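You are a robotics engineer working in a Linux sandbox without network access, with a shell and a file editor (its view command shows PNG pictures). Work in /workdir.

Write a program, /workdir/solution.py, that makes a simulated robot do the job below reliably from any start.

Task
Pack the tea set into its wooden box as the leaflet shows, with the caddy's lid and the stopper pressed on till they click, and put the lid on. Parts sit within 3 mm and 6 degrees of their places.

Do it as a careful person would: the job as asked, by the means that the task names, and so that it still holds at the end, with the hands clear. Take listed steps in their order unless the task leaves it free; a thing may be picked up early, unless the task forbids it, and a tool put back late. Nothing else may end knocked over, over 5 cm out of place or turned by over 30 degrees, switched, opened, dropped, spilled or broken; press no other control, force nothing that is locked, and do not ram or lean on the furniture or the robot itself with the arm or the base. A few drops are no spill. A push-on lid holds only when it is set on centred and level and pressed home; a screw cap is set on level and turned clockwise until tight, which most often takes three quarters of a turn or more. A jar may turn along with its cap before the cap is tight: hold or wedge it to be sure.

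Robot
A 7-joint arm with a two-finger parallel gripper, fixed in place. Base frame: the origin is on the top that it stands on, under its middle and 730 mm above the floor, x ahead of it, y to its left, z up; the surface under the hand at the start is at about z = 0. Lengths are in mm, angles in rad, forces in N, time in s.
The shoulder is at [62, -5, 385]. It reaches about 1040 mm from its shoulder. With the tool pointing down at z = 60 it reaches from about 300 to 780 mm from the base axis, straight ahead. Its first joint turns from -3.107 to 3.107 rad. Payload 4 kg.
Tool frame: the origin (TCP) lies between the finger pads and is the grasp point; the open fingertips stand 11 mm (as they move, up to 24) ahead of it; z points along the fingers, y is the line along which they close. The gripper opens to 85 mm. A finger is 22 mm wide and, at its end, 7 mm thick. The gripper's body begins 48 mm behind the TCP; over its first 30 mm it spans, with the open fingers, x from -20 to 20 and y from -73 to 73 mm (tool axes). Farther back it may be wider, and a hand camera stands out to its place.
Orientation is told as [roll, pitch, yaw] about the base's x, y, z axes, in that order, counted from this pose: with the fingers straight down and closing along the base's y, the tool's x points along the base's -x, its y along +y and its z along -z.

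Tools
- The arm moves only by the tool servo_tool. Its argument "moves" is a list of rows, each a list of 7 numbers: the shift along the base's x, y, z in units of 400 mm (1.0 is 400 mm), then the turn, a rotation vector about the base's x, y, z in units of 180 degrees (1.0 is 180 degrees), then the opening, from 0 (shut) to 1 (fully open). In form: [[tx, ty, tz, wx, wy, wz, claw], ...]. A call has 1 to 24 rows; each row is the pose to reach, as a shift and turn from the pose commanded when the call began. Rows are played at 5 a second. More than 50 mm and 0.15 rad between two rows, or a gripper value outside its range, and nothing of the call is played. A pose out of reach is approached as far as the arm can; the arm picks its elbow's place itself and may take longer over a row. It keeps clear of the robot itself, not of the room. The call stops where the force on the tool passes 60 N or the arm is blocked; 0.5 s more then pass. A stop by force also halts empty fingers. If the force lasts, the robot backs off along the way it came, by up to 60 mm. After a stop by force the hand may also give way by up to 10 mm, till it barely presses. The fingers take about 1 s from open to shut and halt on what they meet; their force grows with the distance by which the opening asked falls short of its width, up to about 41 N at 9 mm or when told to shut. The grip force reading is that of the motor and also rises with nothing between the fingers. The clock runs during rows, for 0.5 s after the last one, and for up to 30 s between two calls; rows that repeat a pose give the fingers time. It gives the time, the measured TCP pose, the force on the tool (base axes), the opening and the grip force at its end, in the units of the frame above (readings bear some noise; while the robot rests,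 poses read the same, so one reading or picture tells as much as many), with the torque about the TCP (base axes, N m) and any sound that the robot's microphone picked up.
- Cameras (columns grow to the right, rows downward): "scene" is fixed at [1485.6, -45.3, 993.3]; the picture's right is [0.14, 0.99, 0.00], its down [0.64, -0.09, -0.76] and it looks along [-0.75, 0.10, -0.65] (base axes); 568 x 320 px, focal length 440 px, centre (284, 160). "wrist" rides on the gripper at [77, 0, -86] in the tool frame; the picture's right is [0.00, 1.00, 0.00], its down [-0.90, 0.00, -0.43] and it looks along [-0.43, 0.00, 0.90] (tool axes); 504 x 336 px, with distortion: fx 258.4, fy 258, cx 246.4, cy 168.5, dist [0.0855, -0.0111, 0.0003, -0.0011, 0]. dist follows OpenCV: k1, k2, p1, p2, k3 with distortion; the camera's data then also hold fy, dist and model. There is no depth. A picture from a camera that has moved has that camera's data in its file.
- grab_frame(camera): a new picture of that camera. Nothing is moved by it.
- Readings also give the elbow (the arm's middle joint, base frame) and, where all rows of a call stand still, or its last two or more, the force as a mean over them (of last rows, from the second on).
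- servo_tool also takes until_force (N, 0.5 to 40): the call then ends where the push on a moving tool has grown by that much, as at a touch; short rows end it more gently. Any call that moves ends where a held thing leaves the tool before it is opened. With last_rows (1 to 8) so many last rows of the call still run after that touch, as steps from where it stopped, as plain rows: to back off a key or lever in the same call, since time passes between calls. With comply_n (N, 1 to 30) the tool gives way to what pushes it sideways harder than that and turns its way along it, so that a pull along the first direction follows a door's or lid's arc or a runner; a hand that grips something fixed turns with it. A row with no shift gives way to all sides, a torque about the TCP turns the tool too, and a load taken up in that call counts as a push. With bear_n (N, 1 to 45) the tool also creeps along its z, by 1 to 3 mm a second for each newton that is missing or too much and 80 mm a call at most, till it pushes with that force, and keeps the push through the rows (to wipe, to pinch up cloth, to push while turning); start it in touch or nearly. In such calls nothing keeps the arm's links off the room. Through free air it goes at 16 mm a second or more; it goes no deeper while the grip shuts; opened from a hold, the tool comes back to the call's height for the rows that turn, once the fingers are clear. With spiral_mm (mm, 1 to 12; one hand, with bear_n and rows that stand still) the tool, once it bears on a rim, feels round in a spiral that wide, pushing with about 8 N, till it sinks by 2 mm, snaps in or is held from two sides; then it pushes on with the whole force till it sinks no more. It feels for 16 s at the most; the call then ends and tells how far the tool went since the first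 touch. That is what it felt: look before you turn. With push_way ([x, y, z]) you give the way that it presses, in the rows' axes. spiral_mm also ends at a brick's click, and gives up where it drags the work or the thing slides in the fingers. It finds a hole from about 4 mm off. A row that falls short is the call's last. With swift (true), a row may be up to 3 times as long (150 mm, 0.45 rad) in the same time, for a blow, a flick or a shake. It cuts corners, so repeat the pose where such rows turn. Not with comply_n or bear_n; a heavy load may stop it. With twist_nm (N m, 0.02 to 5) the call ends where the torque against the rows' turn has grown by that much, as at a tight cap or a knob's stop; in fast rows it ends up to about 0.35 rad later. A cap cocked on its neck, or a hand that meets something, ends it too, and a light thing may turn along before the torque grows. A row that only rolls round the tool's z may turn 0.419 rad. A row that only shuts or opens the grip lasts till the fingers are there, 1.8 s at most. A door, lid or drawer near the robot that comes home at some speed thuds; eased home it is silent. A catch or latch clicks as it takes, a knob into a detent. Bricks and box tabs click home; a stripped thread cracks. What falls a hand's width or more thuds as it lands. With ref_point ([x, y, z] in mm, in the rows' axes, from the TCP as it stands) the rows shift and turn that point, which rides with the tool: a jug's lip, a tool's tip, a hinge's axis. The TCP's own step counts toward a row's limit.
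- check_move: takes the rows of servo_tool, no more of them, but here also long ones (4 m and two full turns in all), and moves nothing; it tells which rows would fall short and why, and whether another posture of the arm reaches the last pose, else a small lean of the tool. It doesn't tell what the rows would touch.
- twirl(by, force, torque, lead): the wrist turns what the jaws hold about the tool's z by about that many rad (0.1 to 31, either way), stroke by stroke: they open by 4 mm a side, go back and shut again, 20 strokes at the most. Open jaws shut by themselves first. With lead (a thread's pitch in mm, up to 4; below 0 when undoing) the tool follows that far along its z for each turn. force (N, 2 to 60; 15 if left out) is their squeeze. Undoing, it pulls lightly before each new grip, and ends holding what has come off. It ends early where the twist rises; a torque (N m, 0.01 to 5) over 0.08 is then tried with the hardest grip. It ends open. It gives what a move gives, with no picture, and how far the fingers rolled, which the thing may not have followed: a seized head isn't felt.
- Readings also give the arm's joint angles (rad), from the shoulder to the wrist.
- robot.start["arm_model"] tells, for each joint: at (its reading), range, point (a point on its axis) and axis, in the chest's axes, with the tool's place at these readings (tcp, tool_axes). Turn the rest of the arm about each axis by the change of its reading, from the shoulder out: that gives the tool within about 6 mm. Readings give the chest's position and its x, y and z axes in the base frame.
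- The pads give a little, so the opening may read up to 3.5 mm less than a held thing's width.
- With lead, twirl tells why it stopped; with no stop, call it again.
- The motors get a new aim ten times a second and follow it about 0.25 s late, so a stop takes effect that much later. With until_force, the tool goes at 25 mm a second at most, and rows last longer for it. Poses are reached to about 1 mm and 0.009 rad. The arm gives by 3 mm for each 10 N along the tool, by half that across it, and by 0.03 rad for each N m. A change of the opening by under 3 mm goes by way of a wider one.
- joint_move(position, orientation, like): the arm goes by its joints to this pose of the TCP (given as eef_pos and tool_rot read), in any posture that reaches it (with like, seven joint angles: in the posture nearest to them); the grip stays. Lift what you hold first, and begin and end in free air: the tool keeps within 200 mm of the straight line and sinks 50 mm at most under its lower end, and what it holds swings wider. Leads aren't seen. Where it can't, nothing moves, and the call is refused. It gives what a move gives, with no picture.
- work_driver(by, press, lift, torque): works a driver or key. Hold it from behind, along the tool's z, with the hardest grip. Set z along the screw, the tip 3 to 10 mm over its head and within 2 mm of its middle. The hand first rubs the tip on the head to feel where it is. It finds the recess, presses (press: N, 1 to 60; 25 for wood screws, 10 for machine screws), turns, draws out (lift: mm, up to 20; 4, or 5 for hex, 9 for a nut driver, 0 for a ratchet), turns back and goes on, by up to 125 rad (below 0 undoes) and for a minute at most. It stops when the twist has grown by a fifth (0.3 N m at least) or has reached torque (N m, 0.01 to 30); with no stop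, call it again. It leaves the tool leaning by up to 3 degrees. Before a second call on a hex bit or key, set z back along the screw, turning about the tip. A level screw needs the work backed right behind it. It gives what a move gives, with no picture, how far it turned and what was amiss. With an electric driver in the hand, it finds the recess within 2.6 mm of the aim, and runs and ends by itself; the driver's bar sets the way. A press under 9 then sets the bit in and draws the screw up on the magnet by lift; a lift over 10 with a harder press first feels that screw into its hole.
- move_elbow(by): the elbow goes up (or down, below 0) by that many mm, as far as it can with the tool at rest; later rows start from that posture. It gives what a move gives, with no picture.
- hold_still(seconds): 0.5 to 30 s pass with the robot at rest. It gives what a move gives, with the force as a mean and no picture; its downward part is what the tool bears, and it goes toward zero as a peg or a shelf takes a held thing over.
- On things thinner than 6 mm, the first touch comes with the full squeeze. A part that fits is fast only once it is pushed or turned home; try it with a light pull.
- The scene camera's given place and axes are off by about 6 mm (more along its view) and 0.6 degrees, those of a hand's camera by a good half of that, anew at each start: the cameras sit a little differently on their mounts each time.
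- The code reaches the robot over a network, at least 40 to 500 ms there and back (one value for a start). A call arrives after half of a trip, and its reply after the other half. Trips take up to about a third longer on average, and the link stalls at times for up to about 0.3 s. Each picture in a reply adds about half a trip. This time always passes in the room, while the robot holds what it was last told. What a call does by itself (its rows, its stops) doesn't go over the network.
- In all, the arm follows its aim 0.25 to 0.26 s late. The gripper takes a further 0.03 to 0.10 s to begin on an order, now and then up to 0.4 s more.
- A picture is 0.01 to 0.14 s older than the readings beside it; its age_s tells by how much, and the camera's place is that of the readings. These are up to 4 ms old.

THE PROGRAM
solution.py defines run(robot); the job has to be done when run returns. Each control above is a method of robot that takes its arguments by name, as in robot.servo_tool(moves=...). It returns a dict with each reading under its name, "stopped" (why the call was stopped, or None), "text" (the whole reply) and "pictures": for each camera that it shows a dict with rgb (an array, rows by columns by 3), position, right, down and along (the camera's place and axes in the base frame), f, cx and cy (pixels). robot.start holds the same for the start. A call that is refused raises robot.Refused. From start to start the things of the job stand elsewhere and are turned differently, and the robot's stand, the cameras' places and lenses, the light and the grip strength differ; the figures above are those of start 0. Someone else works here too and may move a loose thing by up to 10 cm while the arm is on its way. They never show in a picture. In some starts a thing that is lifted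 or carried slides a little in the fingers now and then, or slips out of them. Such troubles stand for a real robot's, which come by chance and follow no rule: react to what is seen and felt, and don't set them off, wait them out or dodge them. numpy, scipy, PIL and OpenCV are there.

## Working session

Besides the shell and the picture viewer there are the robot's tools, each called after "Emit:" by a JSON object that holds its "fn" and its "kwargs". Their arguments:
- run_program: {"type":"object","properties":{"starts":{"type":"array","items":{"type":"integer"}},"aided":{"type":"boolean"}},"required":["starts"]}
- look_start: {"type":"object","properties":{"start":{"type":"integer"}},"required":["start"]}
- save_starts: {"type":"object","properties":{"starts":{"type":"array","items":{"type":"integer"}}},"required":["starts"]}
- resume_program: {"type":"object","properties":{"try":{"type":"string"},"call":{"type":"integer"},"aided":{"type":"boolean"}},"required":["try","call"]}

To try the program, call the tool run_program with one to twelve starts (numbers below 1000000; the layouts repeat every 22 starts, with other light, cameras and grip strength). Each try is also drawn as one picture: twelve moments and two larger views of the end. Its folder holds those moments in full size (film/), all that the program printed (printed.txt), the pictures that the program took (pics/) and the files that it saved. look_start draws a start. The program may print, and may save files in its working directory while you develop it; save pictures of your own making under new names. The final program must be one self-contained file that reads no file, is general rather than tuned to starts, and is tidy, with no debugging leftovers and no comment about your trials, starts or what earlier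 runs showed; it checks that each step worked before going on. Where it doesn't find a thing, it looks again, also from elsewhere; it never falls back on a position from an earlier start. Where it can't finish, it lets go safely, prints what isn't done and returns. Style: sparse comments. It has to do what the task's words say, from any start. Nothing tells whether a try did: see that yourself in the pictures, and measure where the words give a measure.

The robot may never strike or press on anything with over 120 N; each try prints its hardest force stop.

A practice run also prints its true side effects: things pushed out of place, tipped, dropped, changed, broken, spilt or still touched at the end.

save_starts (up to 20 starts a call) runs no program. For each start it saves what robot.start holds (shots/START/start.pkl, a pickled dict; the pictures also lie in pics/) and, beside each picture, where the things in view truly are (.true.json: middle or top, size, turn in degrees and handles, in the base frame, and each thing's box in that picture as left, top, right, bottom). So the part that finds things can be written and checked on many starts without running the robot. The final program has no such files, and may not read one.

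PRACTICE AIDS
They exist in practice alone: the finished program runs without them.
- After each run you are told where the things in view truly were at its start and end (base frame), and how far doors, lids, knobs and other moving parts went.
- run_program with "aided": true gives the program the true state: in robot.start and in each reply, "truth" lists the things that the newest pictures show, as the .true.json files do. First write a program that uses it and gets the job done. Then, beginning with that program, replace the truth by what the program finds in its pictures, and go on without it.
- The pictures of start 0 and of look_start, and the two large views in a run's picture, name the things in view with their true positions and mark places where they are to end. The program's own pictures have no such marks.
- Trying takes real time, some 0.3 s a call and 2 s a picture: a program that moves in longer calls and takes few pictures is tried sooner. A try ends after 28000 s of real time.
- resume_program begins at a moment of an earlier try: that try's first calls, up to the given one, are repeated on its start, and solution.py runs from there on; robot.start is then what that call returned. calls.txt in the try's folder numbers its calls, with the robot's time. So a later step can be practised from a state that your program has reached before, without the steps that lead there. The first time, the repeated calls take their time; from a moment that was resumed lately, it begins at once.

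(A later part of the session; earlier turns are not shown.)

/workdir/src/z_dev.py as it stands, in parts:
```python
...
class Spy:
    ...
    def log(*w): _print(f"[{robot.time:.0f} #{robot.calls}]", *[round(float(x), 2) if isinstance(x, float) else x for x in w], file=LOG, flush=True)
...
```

```bash
cd /workdir; cut -c1-200 runs/018_start2/log.txt | grep -v "    near" | head -260
```

```text
[58 #54]   find box [(np.float64(1.53), 354.0, 149.0), (np.float64(1.18), 354.0, 149.0), (np.float64(0.68), 290.0, 207.0)]
[58 #54]   find leaflet [(np.float64(1.61), 335.0, -212.0), (np.float64(1.23), 357.0, -230.0), (np.float64(1.04), 448.0, -301.0)]
[58 #54]   find box lid [(np.float64(1.41), 125.0, 380.0), (np.float64(0.72), 268.0, 511.0), (np.float64(0.55), 199.0, 447.0)]
[58 #54]   find inner tray [(np.float64(1.48), 267.0, 505.0), (np.float64(1.18), 267.0, 505.0), (np.float64(0.65), 314.0, 452.0)]
[58 #54]   find utensil tray [(np.float64(1.2), 630.0, 2.0), (np.float64(1.05), 206.0, 448.0), (np.float64(0.52), 545.0, -88.0)]
[58 #54]   find lid tray [(np.float64(1.09), 195.0, 438.0), (np.float64(0.84), 646.0, 19.0), (np.float64(0.6), 549.0, -84.0)]
[58 #54]   find bowl [(np.float64(1.66), 663.0, -87.0), (np.float64(0.58), 663.0, -66.0), (np.float64(0.5), 672.0, -108.0)]
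[58 #54]   find caddy [(np.float64(1.61), 476.0, 232.0)]
[58 #54]   find incense case [(np.float64(1.56), 605.0, 13.0), (np.float64(0.55), 442.0, -18.0)]
[58 #54]   find gourd [(np.float64(1.37), 531.0, 289.0), (np.float64(0.37), 529.0, 272.0), (np.float64(0.36), 511.0, 289.0)]
[58 #54]   find whisk tube [(np.float64(1.07), 715.0, 93.0), (np.float64(0.53), 657.0, -147.0), (np.float64(0.48), -452.0, -691.0)]
[58 #54]   find caddy lid [(np.float64(1.57), 537.0, -16.0), (np.float64(0.56), -40.0, -90.0), (np.float64(0.5), -69.0, -93.0)]
[58 #54]   find napkin tube [(np.float64(1.59), 881.0, -22.0), (np.float64(0.59), -254.0, -130.0), (np.float64(0.58), -179.0, 441.0)]
[58 #54]   find scoop [(np.float64(1.54), 540.0, -92.0), (np.float64(1.4), 539.0, -90.0), (np.float64(1.03), 570.0, -121.0)]
[58 #54]   find whisk [(np.float64(1.5), 659.0, 65.0), (np.float64(0.59), 1020.0, -101.0), (np.float64(0.49), 898.0, -389.0)]
[58 #54]   find stopper [(np.float64(1.43), 450.0, -21.0), (np.float64(0.59), 636.0, -637.0), (np.float64(0.57), -175.0, 676.0)]
[98 #61]   find box [(np.float64(1.73), 351.0, 149.0), (np.float64(1.34), 351.0, 149.0), (np.float64(0.77), 411.0, 96.0)]
[98 #61]   track box [ 0.02  0.03  0.01 -0.  ] 1.0
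[113 #71] calibrated [-2.09 -0.86  2.32] [-0.51 -0.02  0.18] 0.99
[120 #77]   find bowl [(np.float64(1.45), 663.0, -87.0), (np.float64(0.55), 690.0, -90.0), (np.float64(0.44), 673.0, -117.0)]
[120 #77]   sharpen bowl [663.12 -86.74   4.1 ] 0.94 [662.97 -86.83   4.09] 0.19 0.94
[120 #77] grip bowl 9.79 7 [ 0.   28.31 10.  ]
[132 #81]   seen [ 0.01  0.1  -0.01] 0.94
[138 #86]   seen [-0.05  0.12  0.01] 0.9
[142 #90]   gripped 3.4 20.2 [5.18 0.1  0.01] 0.86
[144 #92]   bowl [ 0.3  -1.71 -0.27  1.28  0.58  0.04]
[144 #93]   watch [-0.01 -0.02 -0.01] 0.97 0.97 3.4
[144 #93]       truth-est [-0.82 -0.1  -1.22] tilt 1 1.4
[148 #96]   watch [-0.15  0.6   1.07] 0.89 0.97 2.6
[148 #96]       truth-est [ 0.08 -0.49 -1.77] tilt 1 0.5
[148 #96]   track box [-0.05  0.11 -0.01 -0.02] 0.98
[155 #99]   watch [-0.09  0.59  0.96] 0.9 0.97 2.6
[155 #99]       truth-est [-0.08 -0.6  -1.3 ] tilt 0 0.5
[162 #105]   touch [0 0] [-0.05  0.29  1.16  0.07 -0.12  0.08] False
[181 #117]   track box [-0.09  0.04 -0.05 -0.01] 0.86
[181 #117]   track bowl [ 0.72  0.64 -0.02  0.  ] 0.99
[181 #117]       truth-est [-0.58 -0.39 -0.26] tilt 0 0.0
[181 #117] placed bowl [0.72 0.64 0.  ] 0.99
[195 #125]   find caddy [(np.float64(1.59), 476.0, 232.0)]
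[195 #125]   sharpen caddy [475.61 231.9   -0.32] 0.81 [475.25 233.18  -0.95] 2.1 0.82
[195 #125] grip caddy 5.42 7 [-90.   0.  15.]
[211 #131]   seen [ 0.64  0.07 -0.01] 0.72
[214 #133]   seen [ 0.78  0.02 -0.  ] 0.06
[214 #133] PRINT Trying again: the caddy is no longer where it was.
[229 #142]   find box [(np.float64(1.44), 351.0, 150.0), (np.float64(1.19), 351.0, 150.0), (np.float64(0.76), 281.0, 212.0)]
[229 #142]   track box [ 0.    0.    0.01 -0.  ] 1.0
[236 #148]   find caddy [(np.float64(1.48), 442.0, 318.0)]
[241 #154]   find caddy [(np.float64(1.63), 442.0, 318.0)]
[241 #154]   sharpen caddy [441.68 318.17  -0.27] 0.86 [440.71 319.55  -0.36] 2.73 0.84
[241 #154] grip caddy 5.56 7 [40.  0. 15.]
[251 #158]   seen [-0.21 -0.17 -0.01] 0.84
[254 #160]   seen [-0.72 -0.16  0.03] 0.7
[258 #163]   gripped 50.5 23.1 [ 0.11  0.18 -0.  ] 0.55
[259 #165]   watch [-0.52 -0.04  0.23] 0.75 0.61 50.5
[259 #165]       truth-est [-0.75  0.86  0.48] tilt 0 0.0
[263 #168]   watch [-0.12 -0.33 -1.97] 0.81 0.61 50.5
[263 #168]       truth-est [-0.37  0.56  2.84] tilt 1 0.3
[263 #168]   track box [-0.43 -0.27 -0.02 -0.03] 1.0
[269 #171]   watch [-1.23  0.15  0.14] 0.62 0.61 50.5
[269 #171]       truth-est [-0.54 -0.18  3.62] tilt 1 0.3
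[277 #178]   touch [0 0] [ 0.18 -0.63 -2.94  0.25  0.16  0.06] False
[294 #189]   track box [0.37 0.49 0.05 0.04] 0.98
[294 #189]   track caddy [-0.33  0.05 -0.02  0.  ] 0.81
[294 #189]       truth-est [-0.4  -0.59  0.04] tilt 0 0.0
[294 #189] placed caddy [-0.33  0.05  0.  ] 0.81
[309 #197]   find caddy lid [(np.float64(1.52), 537.0, -16.0), (np.float64(0.47), 506.0, -27.0), (np.float64(0.35), 524.0, 6.0)]
[309 #197]   sharpen caddy lid [537.37 -15.91   3.82] 1.0 [537.3  -16.02   3.24] 0.54 0.99
[309 #197] grip caddy lid 7.07 7 [-0. 10. 10.]
[317 #201]   seen [-0.08 -0.23 -0.02] 0.88
[321 #204]   seen [-0.14  0.07  0.01] 0.85
[326 #208]   gripped 52.1 23.8 [-0.07 -0.35 -0.  ] 0.88
[327 #210]   watch [-1.55  0.4   1.18] 0.85 0.82 52.1
[327 #210]       truth-est [-0.3  -0.54  0.81] tilt 0 0.0
[330 #213]   watch [0.02 0.28 0.08] 0.92 0.82 52.1
[330 #213]       truth-est [-0.31 -0.51  0.65] tilt 0 0.2
[330 #213]   track box [ 0.05 -0.41  0.03 -0.03] 0.99
[336 #216]   watch [ 0.51  0.15 -0.31] 0.82 0.82 52.1
[336 #216]       truth-est [-0.3   0.21  0.66] tilt 0 0.2
[340 #219]   touch [0 0] [ 0.63 -0.57  0.89  0.   -0.07 -0.31] False
[341 #220]   push 3.79 [ 0.2 -0.2  3.4] False
[342 #221]   push 3.69 [ 0.6 -0.4  6.3] False
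[343 #222]   push 3.39 [0.6 0.7 9.3] False
[344 #223]       HEARD ['heard: snap']
[344 #223]   push 2.29 [ 0.4 -1.   8.5] True
[345 #224]   push 1.89 [-2.  -0.9 11.7] True
[364 #237]   track box [-0.1   0.3  -0.05  0.01] 1.0
[364 #237]   track caddy lid [ 0.05 -0.15 -0.04 -0.  ] 0.73
[364 #237]       truth-est [-0.38 -0.32 -0.14] tilt 0 0.0
[364 #237] placed caddy lid [ 0.05 -0.15 -0.  ] 0.73
[364 #238] by joints
[382 #245]   find napkin tube [(np.float64(1.41), 880.0, -22.0)]
[382 #245]   sharpen napkin tube [880.32 -21.51   0.18] 0.67 [882.6  -22.4    2.07] 3.63 0.66
[382 #245] grip napkin tube 2.32 7 [ -0.   -91.74  25.  ]
[387 #249]   seen [-1.52  0.06  0.  ] 0.71
[390 #251]   seen [ 0.86 -0.05 -0.01] 0.61
[394 #254]   gripped 29.6 23.6 [ 0.63 -0.05  0.  ] 0.82
[395 #256]   watch [0.05 0.02 0.03] 0.83 0.85 29.6
[395 #256]       truth-est [-0.66 -0.62 -0.35] tilt 0 0.0
[400 #259]   watch [-2.44  0.16  1.5 ] 0.69 0.85 29.6
[400 #259]       truth-est [-0.29 -0.22 -0.13] tilt 0 0.1
[400 #259] PRINT Trying again: the napkin tube slid in the fingers.
[425 #272]   find box [(np.float64(1.43), 351.0, 149.0), (np.float64(1.22), 351.0, 149.0), (np.float64(0.76), 283.0, 210.0)]
[425 #272]   track box [-0.01 -0.01 -0.   -0.01] 1.0
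[433 #278]   find napkin tube [(np.float64(1.44), 880.0, -21.0)]
[433 #278]   sharpen napkin tube [879.75 -21.29   0.21] 0.7 [882.12 -22.26   0.9 ] 3.68 0.69
[433 #278] grip napkin tube 2.32 7 [  0.   -91.72  25.  ]
[438 #282]   seen [-1.11  0.17  0.  ] 0.66
[442 #285]   seen [ 0.09 -0.34 -0.  ] 0.6
[446 #288]   gripped 29.3 24.0 [0.8  0.56 0.  ] 0.78
[448 #290]   watch [ 0.22  0.   -0.12] 0.87 0.75 29.3
[448 #290]       truth-est [-0.23 -0.33 -0.58] tilt 0 0.0
[453 #293]   watch [0.05 0.18 0.56] 0.79 0.75 29.3
[453 #293]       truth-est [-1.19  0.27 -1.92] tilt 0 0.3
[453 #293]   track box [0.29 0.29 0.02 0.  ] 1.0
[460 #296]   watch [ 1.04 -0.55 -0.8 ] 0.58 0.75 29.3
[460 #296]       truth-est [-0.66 -0.68 -2.12] tilt 0 0.1
[468 #303]   touch [0 0] [ 0.04  0.85  2.3   0.02  0.15 -0.06] False
[480 #312]   track box [-0.04 -0.3   0.01 -0.02] 0.91
[480 #312]   track napkin tube [-0.1   0.6   0.05  0.  ] 0.79
[480 #312]       truth-est [-1.01 -0.19 -0.09] tilt 0 0.0
[480 #312] placed napkin tube [-0.1  0.6  0. ] 0.79
[485 #318]   find gourd [(np.float64(1.25), 531.0, 289.0), (np.float64(0.34), 542.0, 278.0)]
[485 #318]   sharpen gourd [530.58 289.19  -0.1 ] 0.94 [530.54 289.18  -0.17] 0.04 0.93
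[485 #318] grip gourd 7.33 7 [ 30.   178.27  30.  ]
[492 #322]   seen [ 0.09 -0.01  0.01] 0.95
[496 #325]   seen [0.16 0.18 0.02] 0.81
[499 #328]   gripped 31.1 24.4 [-0.11 -0.27  0.  ] 0.9
[501 #330]   watch [-0.08  0.01  0.1 ] 0.92 0.91 31.1
[501 #330]       truth-est [-0.07 -0.63 -0.27] tilt 0 0.1
[508 #334]   watch [-0.09  0.01 -0.53] 0.92 0.91 31.1
[508 #334]       truth-est [-0.54 -0.19  0.16] tilt 1 0.1
[508 #334]   track box [ 0.13  0.11 -0.    0.03] 1.0
[515 #337]   watch [-0.09  0.02 -0.58] 0.89 0.91 31.1
[515 #337]       truth-est [-0.98 -0.16 -0.29] tilt 0 0.6
[523 #344]   touch [0 0] [-0.16 -0.53  0.05  0.16 -0.11  0.18] False
[541 #354]   track box [-0.31 -0.1  -0.03 -0.1 ] 0.89
[541 #354]   track gourd [-0.4  -0.67  0.05  0.  ] 0.87
[541 #354]       truth-est [-0.99 -0.79  0.33] tilt 0 0.0
[541 #354] placed gourd [-0.4  -0.67  0.  ] 0.87
[548 #360]   find stopper [(np.float64(1.58), 450.0, -21.0), (np.float64(0.75), 488.0, -43.0), (np.float64(0.75), 563.0, -114.0)]
[548 #360]   sharpen stopper [450.29 -20.99   3.92] 0.92 [450.1  -20.9    4.22] 0.68 0.91
[566 #370]   stances [0.81, 0.53, 0.41]
[566 #370]       truth-est [-0.47  0.12  0.6 ] tilt 0 0.1
[566 #370] grip stopper 0.99 4 [  80.02 -180.     24.98]
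[583 #374]   seen [-0.23 -0.36 -0.01] 0.89
[586 #377]   seen [ 0.32  0.37 -0.01] 0.87
[590 #380]   gripped 18.7 23.7 [ 0.68  0.15 -0.  ] 0.93
[592 #382]   watch [-0.22 -0.24  0.02] 0.82 0.91 18.7
[592 #382]       truth-est [-0.52 -0.37  0.53] tilt 1 0.1
[597 #385]   watch [ 0.76 -0.08 -0.53] 0.82 0.91 18.7
[597 #385]       truth-est [-0.37 -0.76 -0.29] tilt 1 0.5
[597 #385]   track box [-0.04  0.21  0.    0.04] 1.0
[602 #388]   watch [-0.05 -0.02  0.14] 0.93 0.91 18.7
[602 #388]       truth-est [-0.89 -0.91 -0.05] tilt 1 0.1
[608 #394]       HEARD ['heard: snap']
[609 #395]   touch [0 0] [-0.23  0.43 -0.07  0.02 -0.02  0.02] True
[610 #396]   push 2.83 [0.3 0.4 2.8] True
[630 #407]   track box [-0.21 -0.16  0.02 -0.01] 0.99
[630 #407]   track stopper [ 0.24 -0.39  0.01 -0.  ] 0.94
[630 #407]       truth-est [-0.96 -0.4   0.56] tilt 0 0.0
[630 #407] placed stopper [ 0.24 -0.39 -0.  ] 0.94
[637 #413]   find whisk tube [(np.float64(1.05), 715.0, 94.0), (np.float64(0.53), 686.0, 91.0), (np.float64(0.48), 684.0, 77.0)]
[637 #413]   sharpen whisk tube [714.79  93.57   4.08] 0.94 [714.52  93.68   4.14] 0.37 0.94
[637 #413] grip whisk tube 3.35 7 [30.   98.22 35.  ]
[643 #417]   seen [-0.02 -0.2   0.  ] 0.85
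[646 #419]   seen [0.35 0.14 0.02] 0.91
[652 #425]   gripped 40.6 23.3 [-0.5   0.76 -0.  ] 0.87
[654 #427]   watch [0.   0.01 0.  ] 0.88 0.89 40.6
[654 #427]       truth-est [-0.31 -0.17 -0.32] tilt 0 0.1
[658 #430]   watch [ 0.08  0.2  -0.01] 0.79 0.89 40.6
[658 #430]       truth-est [-1.17 -0.6  -0.12] tilt 1 0.6
[658 #430]   track box [ 0.36  0.03 -0.    0.11] 1.0
[665 #433]   watch [-1.15  0.09  1.01] 0.66 0.89 40.6
[665 #433]       truth-est [-1.02  0.19 -0.03] tilt 0 0.2
[671 #438]   touch [0 0] [-0.39  0.27  0.22 -0.13  0.11  0.01] False
[684 #447]   track box [-0.26 -0.    0.12 -0.03] 0.87
[684 #447]   track whisk tube [ 0.11  0.28 -0.01 -0.  ] 0.81
[684 #447]       truth-est [-0.86 -0.4  -0.06] tilt 0 0.0
[684 #447] placed whisk tube [ 0.11  0.28 -0.  ] 0.81
[690 #453]   find whisk [(np.float64(1.4), 659.0, 65.0), (np.float64(0.5), 812.0, 141.0), (np.float64(0.46), 804.0, 201.0)]
[690 #453]   sharpen whisk [658.87  64.52   3.87] 0.86 [658.69  64.52   3.69] 0.09 0.86
[690 #453] grip whisk 8.59 7 [ 10. 100.  30.]
[697 #457]   seen [-0.21  0.22 -0.  ] 0.89
[700 #459]   seen [ 0.1  -0.09 -0.01] 0.89
[705 #463]   gripped 17.9 24.5 [-0.52 -0.16 -0.  ] 0.98
[706 #465]   watch [ 0.04 -0.02  0.05] 0.94 0.98 17.9
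[706 #465]       truth-est [-0.56 -0.18  0.66] tilt 0 0.0
[711 #468]   watch [0.63 0.1  0.42] 0.71 0.98 17.5
[711 #468]       truth-est [-0.78 -0.39 -2.48] tilt 1 0.4
[711 #468]   track box [ 0.3   0.22 -0.01  0.  ] 1.0
[716 #471]   watch [ 0.2  -0.17  0.86] 0.8 0.98 17.5
[716 #471]       truth-est [-0.56  0.25 -2.17] tilt 0 0.4
[729 #479]   touch [0 0] [-0.67  0.74  1.65  0.18 -0.1  -0.11] False
[742 #488]   track box [-0.04 -0.09 -0.02 -0.02] 0.99
[742 #488]   track whisk [-0.47  0.63  0.   -0.  ] 0.79
[742 #488]       truth-est [-0.67 -0.16  0.28] tilt 0 0.0
[742 #488] placed whisk [-0.47  0.63 -0.  ] 0.79
[750 #494]   find box [(np.float64(1.28), 351.0, 149.0), (np.float64(1.17), 351.0, 149.0), (np.float64(0.7), 271.0, 221.0)]
[750 #494]   track box [-0.01 -0.   -0.   -0.01] 1.0
[757 #500]   find inner tray [(np.float64(1.45), 266.0, 505.0), (np.float64(1.23), 266.0, 505.0), (np.float64(0.67), 320.0, 444.0)]
[757 #500]   sharpen inner tray [266.27 504.87   4.15] 0.98 [266.21 504.84   4.15] 0.33 0.99
[757 #500] grip inner tray 9.48 7 [-48.33 -41.7    5.01]
[764 #504]   seen [-0.21  0.46 -0.02] 0.97
[768 #507]   seen [-0.38 -0.54  0.  ] 0.81
[773 #511]   gripped 12.0 23.9 [ 0.16 -0.09  0.13] 0.82
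[774 #513]   watch [ 0.84 -0.1  -0.64] 0.32 0.82 12.2
[774 #513]       truth-est [ -0.69   0.66 -13.63] tilt 2 0.0
[774 #513] PRINT Trying again: the inner tray slid in the fingers.
[776 #515]       STOP stopped in row 3: the held thing left the tool; the commanded pose is now the measured one [0.7, 1.3, 2.5]
[776 #515] PRINT While putting it back, a move was cut short (stopped in row 3: the held thing left the tool; the commanded pose is now the measured one).
[785 #522]   find box [(np.float64(1.27), 351.0, 150.0), (np.float64(1.16), 351.0, 150.0), (np.float64(0.68), 270.0, 221.0)]
[785 #522]   track box [ 0.   -0.03 -0.02 -0.  ] 0.99
[792 #528]   find inner tray [(np.float64(1.45), 266.0, 506.0), (np.float64(1.23), 266.0, 506.0), (np.float64(0.69), 217.0, 560.0)]
[792 #528]   sharpen inner tray [266.26 505.88   4.23] 0.98 [266.22 505.86   4.27] 0.24 0.98
[792 #528] grip inner tray 9.48 7 [-47.95 -41.7    5.01]
[799 #532]   seen [-0.47  0.38  0.08] 0.97
[803 #535]   seen [-0.03 -0.26  0.01] 0.82
[807 #538]   gripped 12.0 23.6 [-0.54  0.05 -0.19] 0.76
[808 #540]   watch [ 0.01  0.06 -0.  ] 0.81 0.76 12.0
[808 #540]       truth-est [-0.89  0.3  -0.44] tilt 0 0.0
[813 #543]   watch [-0.03  0.03  0.05] 0.84 0.76 12.0
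[813 #543]       truth-est [-0.45 -0.11 -0.54] tilt 0 0.4
[815 #546]   watch [-0.05  0.01  0.09] 0.86 0.76 12.0
[815 #546]       truth-est [-0.85  0.35 -0.78] tilt 0 0.1
[822 #549]   touch [0 0] [ 0.81  0.02  5.9  -0.33 -0.26  0.14] False
[831 #555]   touch [1.4 0. ] [ 1.21 -0.08  5.6   0.07 -0.07  0.04] False
[842 #562]   touch [-1.4  0. ] [-1.59 -0.08  5.9  -0.14  0.12  0.02] False
[848 #568]   touch [0.7 1.2] [ 1.21  1.42 36.    0.15  0.02  0.04] False
[857 #575]   touch [-0.7 -1.2] [-0.19 -1.58 15.7   0.21  0.34  0.14] False
[864 #579]   touch [-0.7  1.2] [-0.49  0.92  5.6   0.07 -0.07  0.04] False
[873 #587]   touch [ 0.7 -1.2] [ 0.21 -1.58 34.7  -0.14  0.12  0.13] False
[881 #596]   touch [2.4 1.4] [ 3.31  2.62 36.9  -0.04 -0.36 -0.06] False
[888 #603]   touch [-2.4 -1.4] [-2.99 -2.38 33.5  -0.1   0.    0.14] False
[895 #611]   touch [0.  2.8] [-0.29  2.52 37.1   0.14  0.18  0.03] False
[902 #619]   touch [-0.  -2.8] [ 1.41 -2.78 37.3  -0.42 -0.02  0.12] False
[908 #626]   touch [-2.4  1.4] [-2.29  1.72 35.5   0.06  0.09 -0.03] False
[920 #638]   touch [ 2.4 -1.4] [ 2.31 -1.38 27.8  -0.05 -0.2  -0.07] False
[921 #639] PRINT Trying again: the inner tray does not go into its place.
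[942 #653]   find box [(np.float64(1.27), 350.0, 150.0), (np.float64(1.16), 350.0, 150.0), (np.float64(0.7), 270.0, 222.0)]
[942 #653]   track box [-0.01  0.   -0.01 -0.01] 1.0
[949 #659]   find inner tray [(np.float64(1.43), 267.0, 506.0), (np.float64(1.22), 267.0, 506.0), (np.float64(0.71), 219.0, 561.0)]
[949 #659]   sharpen inner tray [267.07 506.38   4.26] 0.98 [267.03 506.35   4.29] 0.25 0.98
[949 #659] grip inner tray 9.48 7 [-48.53 -41.88   5.  ]
[956 #663]   seen [-0.57  0.45  0.02] 0.97
[959 #665]   seen [ 0.09 -0.42 -0.04] 0.83
[963 #668]   gripped 12.0 23.3 [-0.1  -0.35  0.05] 0.84
[964 #670]   watch [0.07 0.07 0.02] 0.84 0.83 12.0
[964 #670]       truth-est [-0.46 -0.04 -0.1 ] tilt 0 0.0
[969 #673]   watch [-0.1   0.04  0.04] 0.83 0.83 12.0
[969 #673]       truth-est [-0.2   0.56 -0.42] tilt 0 0.2
[972 #676]   watch [-0.07  0.04  0.07] 0.84 0.83 12.0
[972 #676]       truth-est [-0.74  0.04  0.3 ] tilt 0 0.2
[978 #679]   touch [0 0] [ 0.37 -0.91  0.44 -0.07  0.01 -0.15] False
[990 #688]   track box [-0.11 -0.37 -0.02  0.  ] 1.0
[990 #688]   track inner tray [ 0.06 -0.81 -0.03 -0.22] 0.97
[990 #688]       truth-est [-0.73 -0.01  0.58] tilt 0 0.0
[990 #688] placed inner tray [ 0.06 -0.81 -0.22] 0.97
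[997 #694]   find scoop [(np.float64(1.37), 540.0, -91.0), (np.float64(1.23), 538.0, -89.0), (np.float64(0.92), 573.0, -124.0)]
[997 #694]   sharpen scoop [540.02 -90.83  12.18] 0.88 [540.07 -90.82  13.05] 1.32 0.94
[997 #694] grip scoop 4.05 7 [-45.03 -42.1    5.  ]
```

```bash
cd /workdir; cat > tmp/lg.sh <<'E'
# usage: lg.sh RUNDIR from to   (times)
sed -e 's/np.float64//g' runs/$1/log.txt | awk -v a=${2:-0} -v b=${3:-99999} '{t=substr($1,2)+0; if (t>=a && t<=b) print}' | grep -v "    near" | sed -e 's/  */ /g' | cut -c1-150
E
sh tmp/lg.sh 018_start2 990; echo; sh tmp/lg.sh 018_start7 750 1120 | head -60
```

```text
[990 #688] track box [-0.11 -0.37 -0.02 0. ] 1.0
[990 #688] track inner tray [ 0.06 -0.81 -0.03 -0.22] 0.97
[990 #688] truth-est [-0.73 -0.01 0.58] tilt 0 0.0
[990 #688] placed inner tray [ 0.06 -0.81 -0.22] 0.97
[997 #694] find scoop [((1.37), 540.0, -91.0), ((1.23), 538.0, -89.0), ((0.92), 573.0, -124.0)]
[997 #694] sharpen scoop [540.02 -90.83 12.18] 0.88 [540.07 -90.82 13.05] 1.32 0.94
[997 #694] grip scoop 4.05 7 [-45.03 -42.1 5. ]
[1002 #698] seen [-0.39 -0.03 0. ] 0.97
[1006 #701] seen [ 0.26 -0.08 0.02] 0.82
[1010 #704] gripped 8.0 24.4 [ 0.43 -0.03 -0.32] 0.93
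[1011 #706] watch [ 0.01 0.04 -0.02] 0.97 0.94 8.0
[1011 #706] truth-est [-0.9 -0.11 -0.36] tilt 0 0.1
[1015 #709] watch [1.44 0.12 0.77] 0.94 0.94 8.0
[1015 #709] truth-est [-0.82 0.31 0.61] tilt 0 0.3
[1015 #709] track box [ 0.28 0.31 -0.02 -0. ] 1.0
[1018 #712] watch [-0.02 0.05 0.17] 0.79 0.94 8.0
[1018 #712] truth-est [-1.15 -0.32 0.11] tilt 0 0.3
[1026 #720] touch [0 0] [-0.05 0.46 2.28 0.29 0.31 -0.21] False
[1043 #728] STOP stopped in row 13: the arm was blocked; the commanded pose is now the measured one [-1.0, 0.0, 0.1]
[1043 #728] track box [-0.04 -0.28 0.01 -0. ] 1.0
[1043 #728] track scoop [-0.93 -0.23 -0.01 -0.19] 0.87
[1043 #728] truth-est [0.43 1.4 0.59] tilt 0 0.0
[1043 #728] placed scoop [-0.93 -0.23 -0.19] 0.87
[1043 #729] by joints
[1059 #736] find incense case [((1.49), 604.0, 13.0)]
[1059 #736] sharpen incense case [604.46 13.02 3.69] 1.0 [604.5 13.26 3.12] 1.46 1.0
[1059 #736] grip incense case 6.78 7 [ 0. 27.9 10. ]
[1066 #740] seen [-0.08 0.12 -0.02] 0.97
[1070 #743] seen [-0.04 0.04 -0.02] 0.98
[1074 #746] gripped 39.9 23.6 [-0.21 -1.03 0. ] 1.0
[1075 #748] watch [ 0.1 0.01 -0.03] 0.95 1.0 39.9
[1075 #748] truth-est [-0.14 -0.22 0.86] tilt 0 0.0
[1079 #751] watch [-0.6 0. 0.91] 0.95 1.0 39.9
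[1079 #751] truth-est [-0.19 -0.21 0.24] tilt 0 0.1
[1079 #751] track box [ 0.05 -0.05 0.01 0.06] 0.98
[1082 #754] watch [-0.06 0.19 0.01] 0.87 1.0 39.9
[1082 #754] truth-est [-0.51 0.42 0.9 ] tilt 0 0.1
[1089 #761] touch [0 0] [ 0.36 -0.48 0.09 0.09 -0.01 -0.3 ] False
[1102 #770] track box [-0.25 0.17 0.1 -0.03] 0.98
[1102 #770] track incense case [ 0.78 0.04 -0.01 -0. ] 0.97
[1102 #770] truth-est [-0.71 -0.14 0.51] tilt 0 0.0
[1102 #770] placed incense case [ 0.78 0.04 -0. ] 0.97
[1108 #776] find box [((0.95), 350.0, 150.0), ((0.93), 350.0, 150.0), ((0.5), 414.0, 92.0)]
[1108 #776] track box [0.02 0.04 0.01 0.01] 0.99
[1116 #782] find box lid [((1.51), 126.0, 380.0), ((0.63), 41.0, 476.0), ((0.62), 213.0, 281.0)]
[1116 #782] sharpen box lid [125.77 379.92 4.02] 0.88 [126.45 379.36 9.94] 2.48 0.84
[1116 #782] grip box lid 9.71 7 [41.63 48.13 0.01]
[1121 #786] seen [-0.23 -0.56 -0.07] 0.87
[1124 #788] seen [ 0.37 -0.01 0.07] 0.8
[1128 #791] gripped 28.2 24.0 [ 0.34 0.05 -0.03] 0.88
[1130 #793] watch [0.02 0.05 0.11] 0.81 0.88 28.2
[1130 #793] truth-est [-1.14 0.16 -0.21] tilt 0 0.0
[1134 #796] watch [-0.02 0. 0.1 ] 0.86 0.88 28.2
[1134 #796] truth-est [-0.84 0.03 -0.23] tilt 0 0.1
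[1136 #799] watch [-0.01 -0.03 0.04] 0.88 0.88 28.2
[1136 #799] truth-est [-0.62 0.22 0.43] tilt 0 0.2
[1142 #804] touch [0 0] [ 0.5 0.19 0.28 -0.17 0.01 0.13] False
[1153 #813] track box lid [-0.16 0.39 -0.03 0.21] 0.95
[1153 #813] truth-est [0.24 0.46 0.44] tilt 0 0.0
[1153 #813] placed box lid [-0.16 0.39 0.21] 0.95
[1154 #814] PRINT The tea set is packed and the lid is on.
[1154 #814] cpu 139.67

[751 #430] watch [0.72 0.84 0.14] 0.81 0.52 18.9
[751 #430] truth-est [-1.55 0.95 -0.21] tilt 0 0.3
[751 #430] track box [ 0.74 -0.51 0.01 -0.02] 0.98
[756 #433] watch [ 1.01 0.82 -0.34] 0.89 0.52 18.9
[756 #433] truth-est [-1.3 1.47 0.4 ] tilt 0 0.3
[764 #438] HEARD ['heard: snap']
[765 #439] touch [0 0] [ 0.11 -0.19 0.13 0.13 0.06 0.11] True
[767 #440] push 3.13 [-0.9 -2.2 2.9] True
[786 #451] track box [-0.81 0.14 -0.02 -0.03] 0.99
[786 #451] track stopper [-0.41 0.44 0.02 -0. ] 0.87
[786 #451] truth-est [-0.19 -0.76 0.44] tilt 0 0.0
[786 #451] placed stopper [-0.41 0.44 -0. ] 0.87
[795 #457] find whisk tube [((0.37), 662.0, 100.0), ((0.34), 619.0, 87.0), ((0.31), 512.0, 70.0)]
[795 #457] find whisk tube [((0.37), 662.0, 100.0), ((0.34), 619.0, 87.0), ((0.31), 512.0, 70.0)]
[844 #492] by joints
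[907 #535] find whisk tube [((0.99), 647.0, 93.0), ((0.82), 647.0, 93.0), ((0.56), -194.0, -244.0)]
[918 #541] find whisk tube [((0.35), 624.0, 88.0), ((0.34), 663.0, 105.0), ((0.28), 515.0, 73.0)]
[918 #541] find whisk tube [((0.35), 624.0, 88.0), ((0.34), 663.0, 105.0), ((0.28), 515.0, 73.0)]
[988 #593] find whisk tube [((0.98), 647.0, 93.0), ((0.84), 647.0, 93.0), ((0.45), -362.0, -657.0)]
[1002 #600] find whisk tube [((0.42), 669.0, 100.0), ((0.37), 619.0, 88.0), ((0.34), 511.0, 69.0)]
[1002 #600] find whisk tube [((0.42), 669.0, 100.0), ((0.37), 619.0, 88.0), ((0.34), 511.0, 69.0)]
[1053 #635] by joints
[1115 #678] find whisk tube [((0.98), 647.0, 93.0), ((0.54), -195.0, -246.0), ((0.48), 659.0, 95.0)]
[1115 #678] PRINT Trying again: the whisk tube is nowhere to be seen.
```

```bash
cd /workdir; for s in 7 1 14; do echo == $s; sh tmp/lg.sh 018_start$s | grep -E "watch|truth-est|PRINT|grip |touch|placed|HEARD|STOP" | awk '/watch/{w=$0; getline; sub(/^[^t]*truth-est/,"T"); print w, $0; next} /truth-est/{next} {print}' | cut -c1-125 | grep -v nowhere | head -75; done
```

```text
== 7
[138 #76] grip bowl 9.78 7 [-0. 24.25 9.99]
[166 #92] watch [-0. 0. 0.02] 0.94 0.93 4.9 T [-0.17 -1.63 -0.91] tilt 2 1.6
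[172 #95] watch [-0.78 1.26 2.33] 0.51 0.93 4.9 T [ 0.48 -1.11 -1.95] tilt 2 0.3
[172 #95] PRINT Trying again: the bowl slid in the fingers.
[205 #114] grip bowl 9.78 7 [-0. 24.26 9.99]
[229 #127] watch [-0.02 0.02 0.05] 0.94 0.94 4.1 T [-0.32 -1.7 -0.72] tilt 1 1.2
[235 #130] watch [-0.19 0.27 0.51] 0.94 0.94 4.1 T [ 0.12 -2. -1.18] tilt 0 0.2
[243 #133] watch [-0.09 0.18 0.29] 0.9 0.94 4.1 T [-0.85 -1.48 -1.5 ] tilt 0 0.2
[253 #140] touch [0 0] [ 0.44 0.74 1.74 -0.3 0.03 -0.05] False
[267 #149] placed bowl [ 0.39 -0.34 -0. ] 0.96
[275 #155] grip caddy 5.48 7 [-10. 0. 15.]
[296 #168] watch [ 0.15 -0.06 -0.32] 0.57 0.58 51.2 T [-0.45 -0.19 0.07] tilt 0 0.0
[302 #171] watch [-1.68 -0.09 0.72] 0.69 0.58 51.2 T [-0.19 -0.4 -0.21] tilt 0 0.2
[309 #174] watch [-1.07 -0.05 0.29] 0.8 0.58 51.2 T [-0.73 -0.66 -0.17] tilt 0 0.3
[319 #181] touch [0 0] [-0.45 -0.1 -0.74 -0.01 -0.02 0.2 ] False
[332 #190] placed caddy [-0.07 0.18 0. ] 0.8
[339 #196] grip caddy lid 6.69 7 [-10. 0. 10.]
[360 #208] watch [ 0.26 0.28 -0.04] 0.8 0.93 52.8 T [ 0.65 -0.62 0.64] tilt 0 0.0
[365 #211] watch [ 1.41 0.47 -1.02] 0.87 0.93 52.8 T [ 1.1 -1. 0.86] tilt 1 0.4
[371 #214] watch [ 2.17 -0.01 -1.76] 0.87 0.93 52.8 T [ 0.23 -0.63 1.04] tilt 1 0.5
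[371 #214] PRINT Trying again: the caddy lid slid in the fingers.
[404 #234] grip caddy lid 6.59 7 [-10. 0. 10.]
[427 #246] watch [-0.06 0.37 0.19] 0.81 0.8 52.7 T [ 0.86 -1.7 0.06] tilt 0 0.0
[431 #249] watch [ 1.25 0.42 -1. ] 0.85 0.8 52.7 T [ 0.46 -1.72 0.27] tilt 0 0.0
[437 #252] watch [ 1.88 0.03 -1.48] 0.9 0.8 52.7 T [ 0.82 -1.39 1.03] tilt 0 0.0
[437 #252] PRINT Trying again: the caddy lid slid in the fingers.
[468 #271] grip caddy lid 6.46 7 [-40. 0. 5.]
[493 #283] watch [-1.55 -0.03 1.19] 0.87 0.78 52.9 T [-0.33 -1.53 0.37] tilt 0 0.0
[497 #286] watch [ 0.3 0.07 -0.43] 0.87 0.78 52.9 T [-0.24 -0.84 0.25] tilt 0 0.3
[504 #289] watch [ 1.09 -0.02 -1.03] 0.87 0.78 52.9 T [ 0.32 -1.29 0.98] tilt 0 0.3
[512 #295] touch [0 0] [ 0.4 0.64 1.89 -0.02 -0.11 0.15] False
[521 #302] HEARD ['heard: snap']
[536 #313] placed caddy lid [ 0.69 2.13 -0. ] 0.56
[544 #319] grip napkin tube 2.47 7 [ -0. -95.8 30. ]
[563 #330] watch [-0.16 0.05 0.14] 0.81 0.76 30.0 T [-0.41 -0.9 -0.4 ] tilt 0 0.0
[569 #333] watch [ 0.14 -0.15 -0.24] 0.67 0.76 30.0 T [-1.11 -1.72 -0.03] tilt 0 0.3
[577 #336] watch [ 0.57 -0.04 -0.79] 0.6 0.76 30.0 T [-0.43 -1.65 -0.23] tilt 0 0.3
[587 #343] touch [0 0] [-0.6 1. 0.45 0.06 -0.19 -0.07] False
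[604 #353] placed napkin tube [-1.03 0.14 0. ] 0.6
[614 #359] grip gourd 7.07 7 [ 0. 174.22 30. ]
[635 #372] watch [-0. -0.01 -0.02] 0.9 0.84 31.8 T [-0.46 -0.61 -0.7 ] tilt 0 0.0
[644 #376] watch [ 0.22 0.01 -0.35] 0.93 0.84 31.8 T [-0.93 -0.3 -0.32] tilt 0 0.7
[652 #379] watch [ 0.3 0.01 -0.42] 0.83 0.84 31.8 T [-0.6 0.02 -0.92] tilt 0 0.7
[661 #385] touch [0 0] [ 0.1 0.03 0.88 -0.03 -0.02 -0.07] False
[681 #395] placed gourd [ 0.47 0.67 -0.01] 0.83
[712 #413] grip stopper 0.85 7 [ 0. 170. 24.94]
[742 #426] watch [0.92 0.92 0.02] 0.93 0.52 18.9 T [ 0.74 -1.71 0.47] tilt 0 0.1
[751 #430] watch [0.72 0.84 0.14] 0.81 0.52 18.9 T [-1.55 0.95 -0.21] tilt 0 0.3
[756 #433] watch [ 1.01 0.82 -0.34] 0.89 0.52 18.9 T [-1.3 1.47 0.4 ] tilt 0 0.3
[764 #438] HEARD ['heard: snap']
[765 #439] touch [0 0] [ 0.11 -0.19 0.13 0.13 0.06 0.11] True
[786 #451] placed stopper [-0.41 0.44 -0. ] 0.87
[3326 #2209] PRINT Not done: whisk tube, whisk, inner tray, scoop, incense case, box lid.
== 1
[136 #76] grip bowl 9.19 7 [19.92 19.41 14.2 ]
[157 #89] watch [-0.03 0.02 0.08] 0.98 0.98 3.2 T [0.29 0.72 0.05] tilt 7 7.0
[164 #92] watch [-0.02 0.01 0.2 ] 0.97 0.98 3.2 T [0.33 0.04 0.64] tilt 0 0.4
[172 #95] watch [-0.04 0.14 0.32] 0.96 0.98 3.2 T [-0.74 0.57 0.27] tilt 1 0.5
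[181 #102] touch [0 0] [-0.45 -0.35 0.97 0.15 0.02 0.15] False
[194 #111] placed bowl [-0.89 -0.4 -0. ] 0.93
[206 #117] grip caddy 5.61 7 [ 0. 0. 15.]
[233 #131] watch [-0.24 -0.02 0.18] 0.6 0.58 51.6 T [-0.14 1.82 0.02] tilt 0 0.0
[237 #134] watch [-1.69 -0.74 2.08] 0.67 0.58 51.6 T [-0.17 1.9 0.85] tilt 0 0.4
[237 #134] PRINT Trying again: the caddy slid in the fingers.
[271 #153] grip caddy 5.63 7 [ 0. 0. 15.]
[297 #166] watch [ 2.24 0.8 -2.14] 0.26 0.8 45.1 T [ -2.4 1.14 -17.48] tilt 2 0.1
[297 #166] PRINT Trying again: the caddy slid in the fingers.
[300 #168] STOP stopped in row 4: the held thing left the tool; the commanded pose is now the measured one [2.4, -0.6, 3.5]
[300 #168] PRINT While putting it back, a move was cut short (stopped in row 4: the held thing left the tool; the commanded p
[321 #181] grip caddy 5.62 7 [-10. 0. 15.]
[339 #188] PRINT Trying again: the caddy is no longer where it was.
[372 #207] grip caddy 5.62 7 [10. 0. 15.]
[398 #221] watch [ 0.1 -0.06 0.02] 0.59 0.59 51.8 T [0.05 1.85 0.06] tilt 0 0.0
[403 #224] watch [-1.53 -0.67 2.22] 0.71 0.59 51.8 T [ 0.41 2.11 -0.02] tilt 0 0.3
[410 #227] watch [-1.34 -0.63 2.19] 0.8 0.59 51.8 T [-0.62 1.75 -0.01] tilt 0 0.1
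[420 #234] touch [0 0] [-0.58 -0.45 -0.36 -0.05 -0.07 -0.29] False
[433 #243] placed caddy [-0.65 0.02 0. ] 0.77
[442 #249] grip caddy lid 6.64 7 [-10. 0. 10.]
[469 #264] watch [ 0.21 -0.03 -0.18] 0.75 0.84 52.5 T [-0.56 0.66 0.34] tilt 0 0.0
[473 #267] watch [ 0.83 0.44 -0.51] 0.89 0.84 52.5 T [-0.7 -0.03 0.41] tilt 0 0.3
[479 #270] watch [ 1.52 0.18 -1.14] 0.85 0.84 52.5 T [-0.59 0.57 -0.1 ] tilt 0 0.3
[488 #276] touch [0 0] [ 0.02 -0.05 1.74 -0.06 -0.2 -0.25] False
[493 #280] HEARD ['heard: snap']
[508 #291] placed caddy lid [-0.62 0.11 -0. ] 0.63
[519 #297] grip napkin tube 1.31 7 [ 10. -100.59 25. ]
[542 #310] watch [-0.2 0.09 -2.04] 0.58 0.65 29.6 T [-1.11 0.6 0.27] tilt 0 0.1
[549 #314] watch [-0.07 -0.03 -0.01] 0.69 0.65 29.6 T [0.22 1.21 0.64] tilt 0 0.1
[557 #317] watch [ 0.33 0.2 -2.36] 0.45 0.65 29.6 T [ 0.11 1.45 -0.05] tilt 0 0.1
[557 #317] PRINT Trying again: the napkin tube slid in the fingers.
[597 #338] grip napkin tube 1.31 7 [ 10. -100.59 25. ]
[620 #351] watch [ 0.05 -0.24 0.23] 0.54 0.48 29.6 T [-1.04 0.6 -0.5 ] tilt 0 0.0
[628 #355] watch [-0.27 0.61 1.88] 0.67 0.48 29.6 T [0.35 1.51 0.49] tilt 0 0.2
[636 #358] watch [1.02 0.41 0.63] 0.59 0.48 29.6 T [ 0.75 1.39 -0.21] tilt 0 0.2
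[645 #365] touch [0 0] [ 0.73 -0.05 1.12 -0.03 -0.19 0.35] False
[663 #375] placed napkin tube [0.63 0.49 0. ] 0.6
[672 #381] grip gourd 7.3 7 [ 40. 169.33 30. ]
[694 #395] watch [-0.04 0.04 0.05] 0.9 0.83 31.9 T [-0.48 1.11 0.01] tilt 0 0.1
[702 #399] watch [-0.02 0.02 0.01] 0.89 0.83 31.9 T [0.21 0.16 0.68] tilt 0 0.4
[710 #402] watch [ 0.23 0.03 -0.35] 0.78 0.83 31.9 T [0.53 0.25 0.38] tilt 0 0.4
[720 #409] touch [0 0] [-0.03 -0.55 0.37 -0.07 0.32 0.05] False
[739 #419] placed gourd [-0.07 -1.14 -0. ] 0.88
[765 #435] grip stopper 3.9 7 [-128.7 90. 30.19]
[788 #448] watch [-0.69 -0.46 0.29] 0.61 0.61 19.0 T [0.16 0.02 0.92] tilt 91 90.2
[838 #473] grip stopper 0.96 7 [ -0. 170. 24.94]
[864 #485] watch [ 0.09 0.04 -0.1 ] 0.84 0.88 18.9 T [-1.02 0.55 0.52] tilt 0 0.1
[873 #489] watch [ 0.03 -0.03 0.4 ] 0.86 0.88 18.9 T [0.55 0.53 0.46] tilt 0 0.2
[878 #492] watch [ 0.01 -0.06 0.17] 0.63 0.88 18.9 T [ 0.78 -0.41 0.27] tilt 0 0.2
[888 #499] HEARD ['heard: snap']
[888 #499] touch [0 0] [ 0.16 0.2 0.93 -0.18 -0.02 0.15] True
[910 #511] placed stopper [ 0.2 -0.13 -0. ] 0.71
[3366 #2267] PRINT Not done: whisk tube, whisk, inner tray, scoop, incense case, box lid.
== 14
[122 #76] grip bowl 9.6 7 [-10. -16.17 10. ]
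[142 #88] watch [-0.01 -0.01 0.04] 0.94 0.94 4.8 T [-1.11 0.92 -0.61] tilt 2 1.4
[148 #91] watch [-0.47 -0.09 0.34] 0.95 0.94 4.8 T [-1.42 1.28 -1.36] tilt 0 0.1
[155 #94] watch [-0.36 -0.08 0.21] 0.96 0.94 4.8 T [-1.09 1.75 -0.63] tilt 0 0.1
[160 #98] touch [0 0] [ 0.52 0.06 1.09 -0.01 -0.03 0.1 ] False
[172 #107] placed bowl [-0.15 0.83 -0. ] 0.88
[182 #113] grip caddy 5.17 7 [110. 40. 20.]
[200 #124] watch [-0.02 0.01 0.06] 0.63 0.62 51.2 T [ 0.05 -0.65 0.54] tilt 0 0.0
[205 #127] watch [-2.53 -0.25 1.63] 0.73 0.62 51.2 T [-1.11 0.4 0.09] tilt 1 0.5
[205 #127] PRINT Trying again: the caddy slid in the fingers.
[238 #148] grip caddy 5.15 7 [110. 40. 20.]
[256 #159] watch [-0.04 0.04 0.03] 0.6 0.57 50.9 T [-0.4 -0.35 0.07] tilt 0 0.0
[262 #162] watch [-2.14 -0.31 1.23] 0.7 0.57 50.9 T [-0.53 -0.12 0.9 ] tilt 0 0.4
[262 #162] PRINT Trying again: the caddy slid in the fingers.
[295 #182] grip caddy 5.16 7 [110. 40. 20.]
[314 #194] watch [ 0.14 0.04 -0.12] 0.57 0.63 50.7 T [-0.09 0.11 0.12] tilt 0 0.0
[319 #197] watch [-2.16 -0.24 1.13] 0.73 0.63 50.7 T [-0.31 -0.13 0.68] tilt 0 0.2
[326 #200] watch [-0.67 0.37 -0.51] 0.59 0.63 50.7 T [-1.04 0.18 0.45] tilt 0 0.4
[331 #204] touch [0 0] [ 0.14 0.3 0.19 -0.1 0.2 0.01] False
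[342 #213] placed caddy [-0.3 -0.07 -0. ] 0.73
[348 #219] grip caddy lid 7.09 7 [-30. 30. 10.]
[368 #231] watch [-0.56 -0.14 0.73] 0.87 0.82 51.9 T [0.19 0.56 0.22] tilt 0 0.0
[372 #234] watch [ 0.15 -0.08 -0.11] 0.87 0.82 51.9 T [-0.54 1.16 0.02] tilt 0 0.1
[378 #237] watch [ 0.95 -0.17 -0.8 ] 0.78 0.82 51.9 T [-0.8 0.49 -0.16] tilt 0 0.1
[386 #244] touch [0 0] [ 0.5 0.72 0.88 -0.07 -0.15 -0.17] False
[392 #249] HEARD ['heard: snap']
[404 #260] placed caddy lid [-1.39 0.07 0. ] 0.52
[414 #266] grip napkin tube 2.87 7 [-10. -76.17 20. ]
[434 #278] watch [-0.04 -0.2 0.19] 0.75 0.78 30.1 T [ 0.11 0.78 -0.47] tilt 0 0.0
[439 #281] watch [ 0.26 -0.27 -0.4 ] 0.78 0.78 30.1 T [-0.34 0.5 0.2 ] tilt 0 0.5
[446 #284] watch [ 0.11 -0.46 -0.53] 0.59 0.78 30.1 T [ 0.21 0.72 -0.49] tilt 0 0.4
[455 #291] touch [0 0] [ 0.45 -0.16 0.4 0.04 0.11 0.27] False
[478 #302] placed napkin tube [ 0.77 0.04 -0. ] 0.5
[486 #308] grip gourd 8.04 7 [-50. -96.21 30. ]
[505 #320] watch [ 0.03 -0.02 -0.09] 0.89 0.88 30.9 T [-0.58 1.01 0.15] tilt 0 0.0
[509 #323] watch [ 0.68 0.02 -0.83] 0.87 0.88 30.9 T [-0.41 1.35 -0.65] tilt 0 0.4
[516 #326] watch [ 0.4 -0. -0.42] 0.8 0.88 30.9 T [-0.14 1.12 -0.34] tilt 0 0.4
[522 #330] touch [0 0] [-0.14 0.32 0.05 0.06 0.06 -0.15] False
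[538 #340] placed gourd [-0.25 0.27 0. ] 0.8
[563 #356] grip stopper 9.64 7 [ 90. -20. 34.96]
[588 #368] watch [-0.13 -0.01 -0.11] 0.79 0.73 18.9 T [-0.44 2.13 -0.13] tilt 179 179.8
[633 #393] grip stopper 9.6 7 [-21.08 -20. 30.18]
[653 #405] watch [ 0.1 -0.02 -0.08] 0.88 0.74 18.9 T [ 2.88 -0.32 0.81] tilt 90 90.1
[799 #521] grip stopper 1.94 7 [ 69.49 -20. 30.09]
[820 #533] watch [0.82 1.32 0.39] 0.9 0.59 18.9 T [ 2.62 3.05 -0.12] tilt 90 90.1
[859 #557] grip stopper 2.02 7 [-10. -80. 24.9]
[881 #569] watch [-0.83 0.27 0.86] 0.66 0.61 18.8 T [-0.27 0.22 0.61] tilt 1 0.1
[886 #572] watch [ 0.32 -0.1 -0.18] 0.96 0.61 18.8 T [-0.17 0.58 0.4 ] tilt 1 0.2
[891 #575] watch [-0.08 -0.11 0.09] 0.89 0.61 18.8 T [-0.69 0.47 0.1 ] tilt 1 0.1
[896 #579] HEARD ['heard: snap']
[897 #580] touch [0 0] [ 0.32 0.48 0.14 0.34 -0.03 0.38] True
[914 #591] placed stopper [ 0.25 0.66 -0. ] 0.8
[2538 #1937] grip whisk tube 1.58 7 [ 10. -176.19 35. ]
[2555 #1949] watch [-0.04 0.01 0.06] 0.79 0.76 41.7 T [-0.92 0.36 0.1 ] tilt 0 0.0
[2563 #1953] watch [ 0.31 0.19 -0.48] 0.82 0.76 41.7 T [-0.16 1.16 0.02] tilt 0 0.1
[2570 #1956] watch [-0.22 -0. -0.31] 0.76 0.76 41.7 T [-0.09 0.11 0.62] tilt 0 0.1
[2575 #1959] touch [0 0] [ 0.6 -0.17 0.12 0.13 0.12 0.04] False
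[2592 #1969] placed whisk tube [ 0.07 -0.11 -0. ] 0.75
[2599 #1975] grip whisk 6.74 7 [ 0. -180. 30.]
[2616 #1987] watch [-0.03 0.33 -0.12] 0.72 0.76 17.7 T [-1.11 -0.14 0.26] tilt 0 0.0
[2624 #1991] watch [ 0.04 0.09 -0.09] 0.93 0.76 17.7 T [-0.44 0.54 0.33] tilt 0 0.4
[2629 #1994] watch [ 0.03 0.08 -0.16] 0.78 0.76 17.7 T [0.46 0.32 0.24] tilt 0 0.4
[2643 #2002] touch [0 0] [ 0.38 -0.18 0.18 -0.12 -0.19 0.17] False
[2659 #2012] placed whisk [ 0.87 0.11 -0. ] 0.74
[2674 #2024] grip inner tray 9.71 7 [-47.46 43.89 5. ]
[2691 #2036] watch [-0.07 -0.03 0.03] 0.83 0.79 11.9 T [-0.95 1.29 0.06] tilt 0 0.0
[2697 #2039] watch [-0.08 -0.09 0.05] 0.79 0.79 11.9 T [-1.18 -0.08 -0.01] tilt 0 0.3
[2699 #2042] watch [-0.06 -0.09 0.06] 0.77 0.79 11.9 T [-0.64 0.51 -0.1 ] tilt 0 0.2
[2707 #2045] touch [0 0] [ 0.3 0.1 0.4 -0. 0.11 0.17] False
[2717 #2054] placed inner tray [ 0.1 0.12 -0.03] 0.99
[2724 #2060] grip scoop 4.26 7 [-43.06 43.88 5. ]
[2738 #2071] watch [-0.04 0.06 -0.14] 0.68 0.77 8.0 T [-0.05 1.46 0.24] tilt 0 0.0
[2742 #2074] watch [ 0.77 -0.38 -0.43] 0.67 0.77 8.0 T [-1.58 0.97 0.13] tilt 0 0.4
[2746 #2077] watch [-0.45 -0.12 0.29] 0.74 0.77 8.0 T [-1.19 -0.1 -0.32] tilt 0 0.3
[2751 #2081] touch [0 0] [ 0.18 -0.03 2.55 -0.17 0.07 -0.28] False
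```

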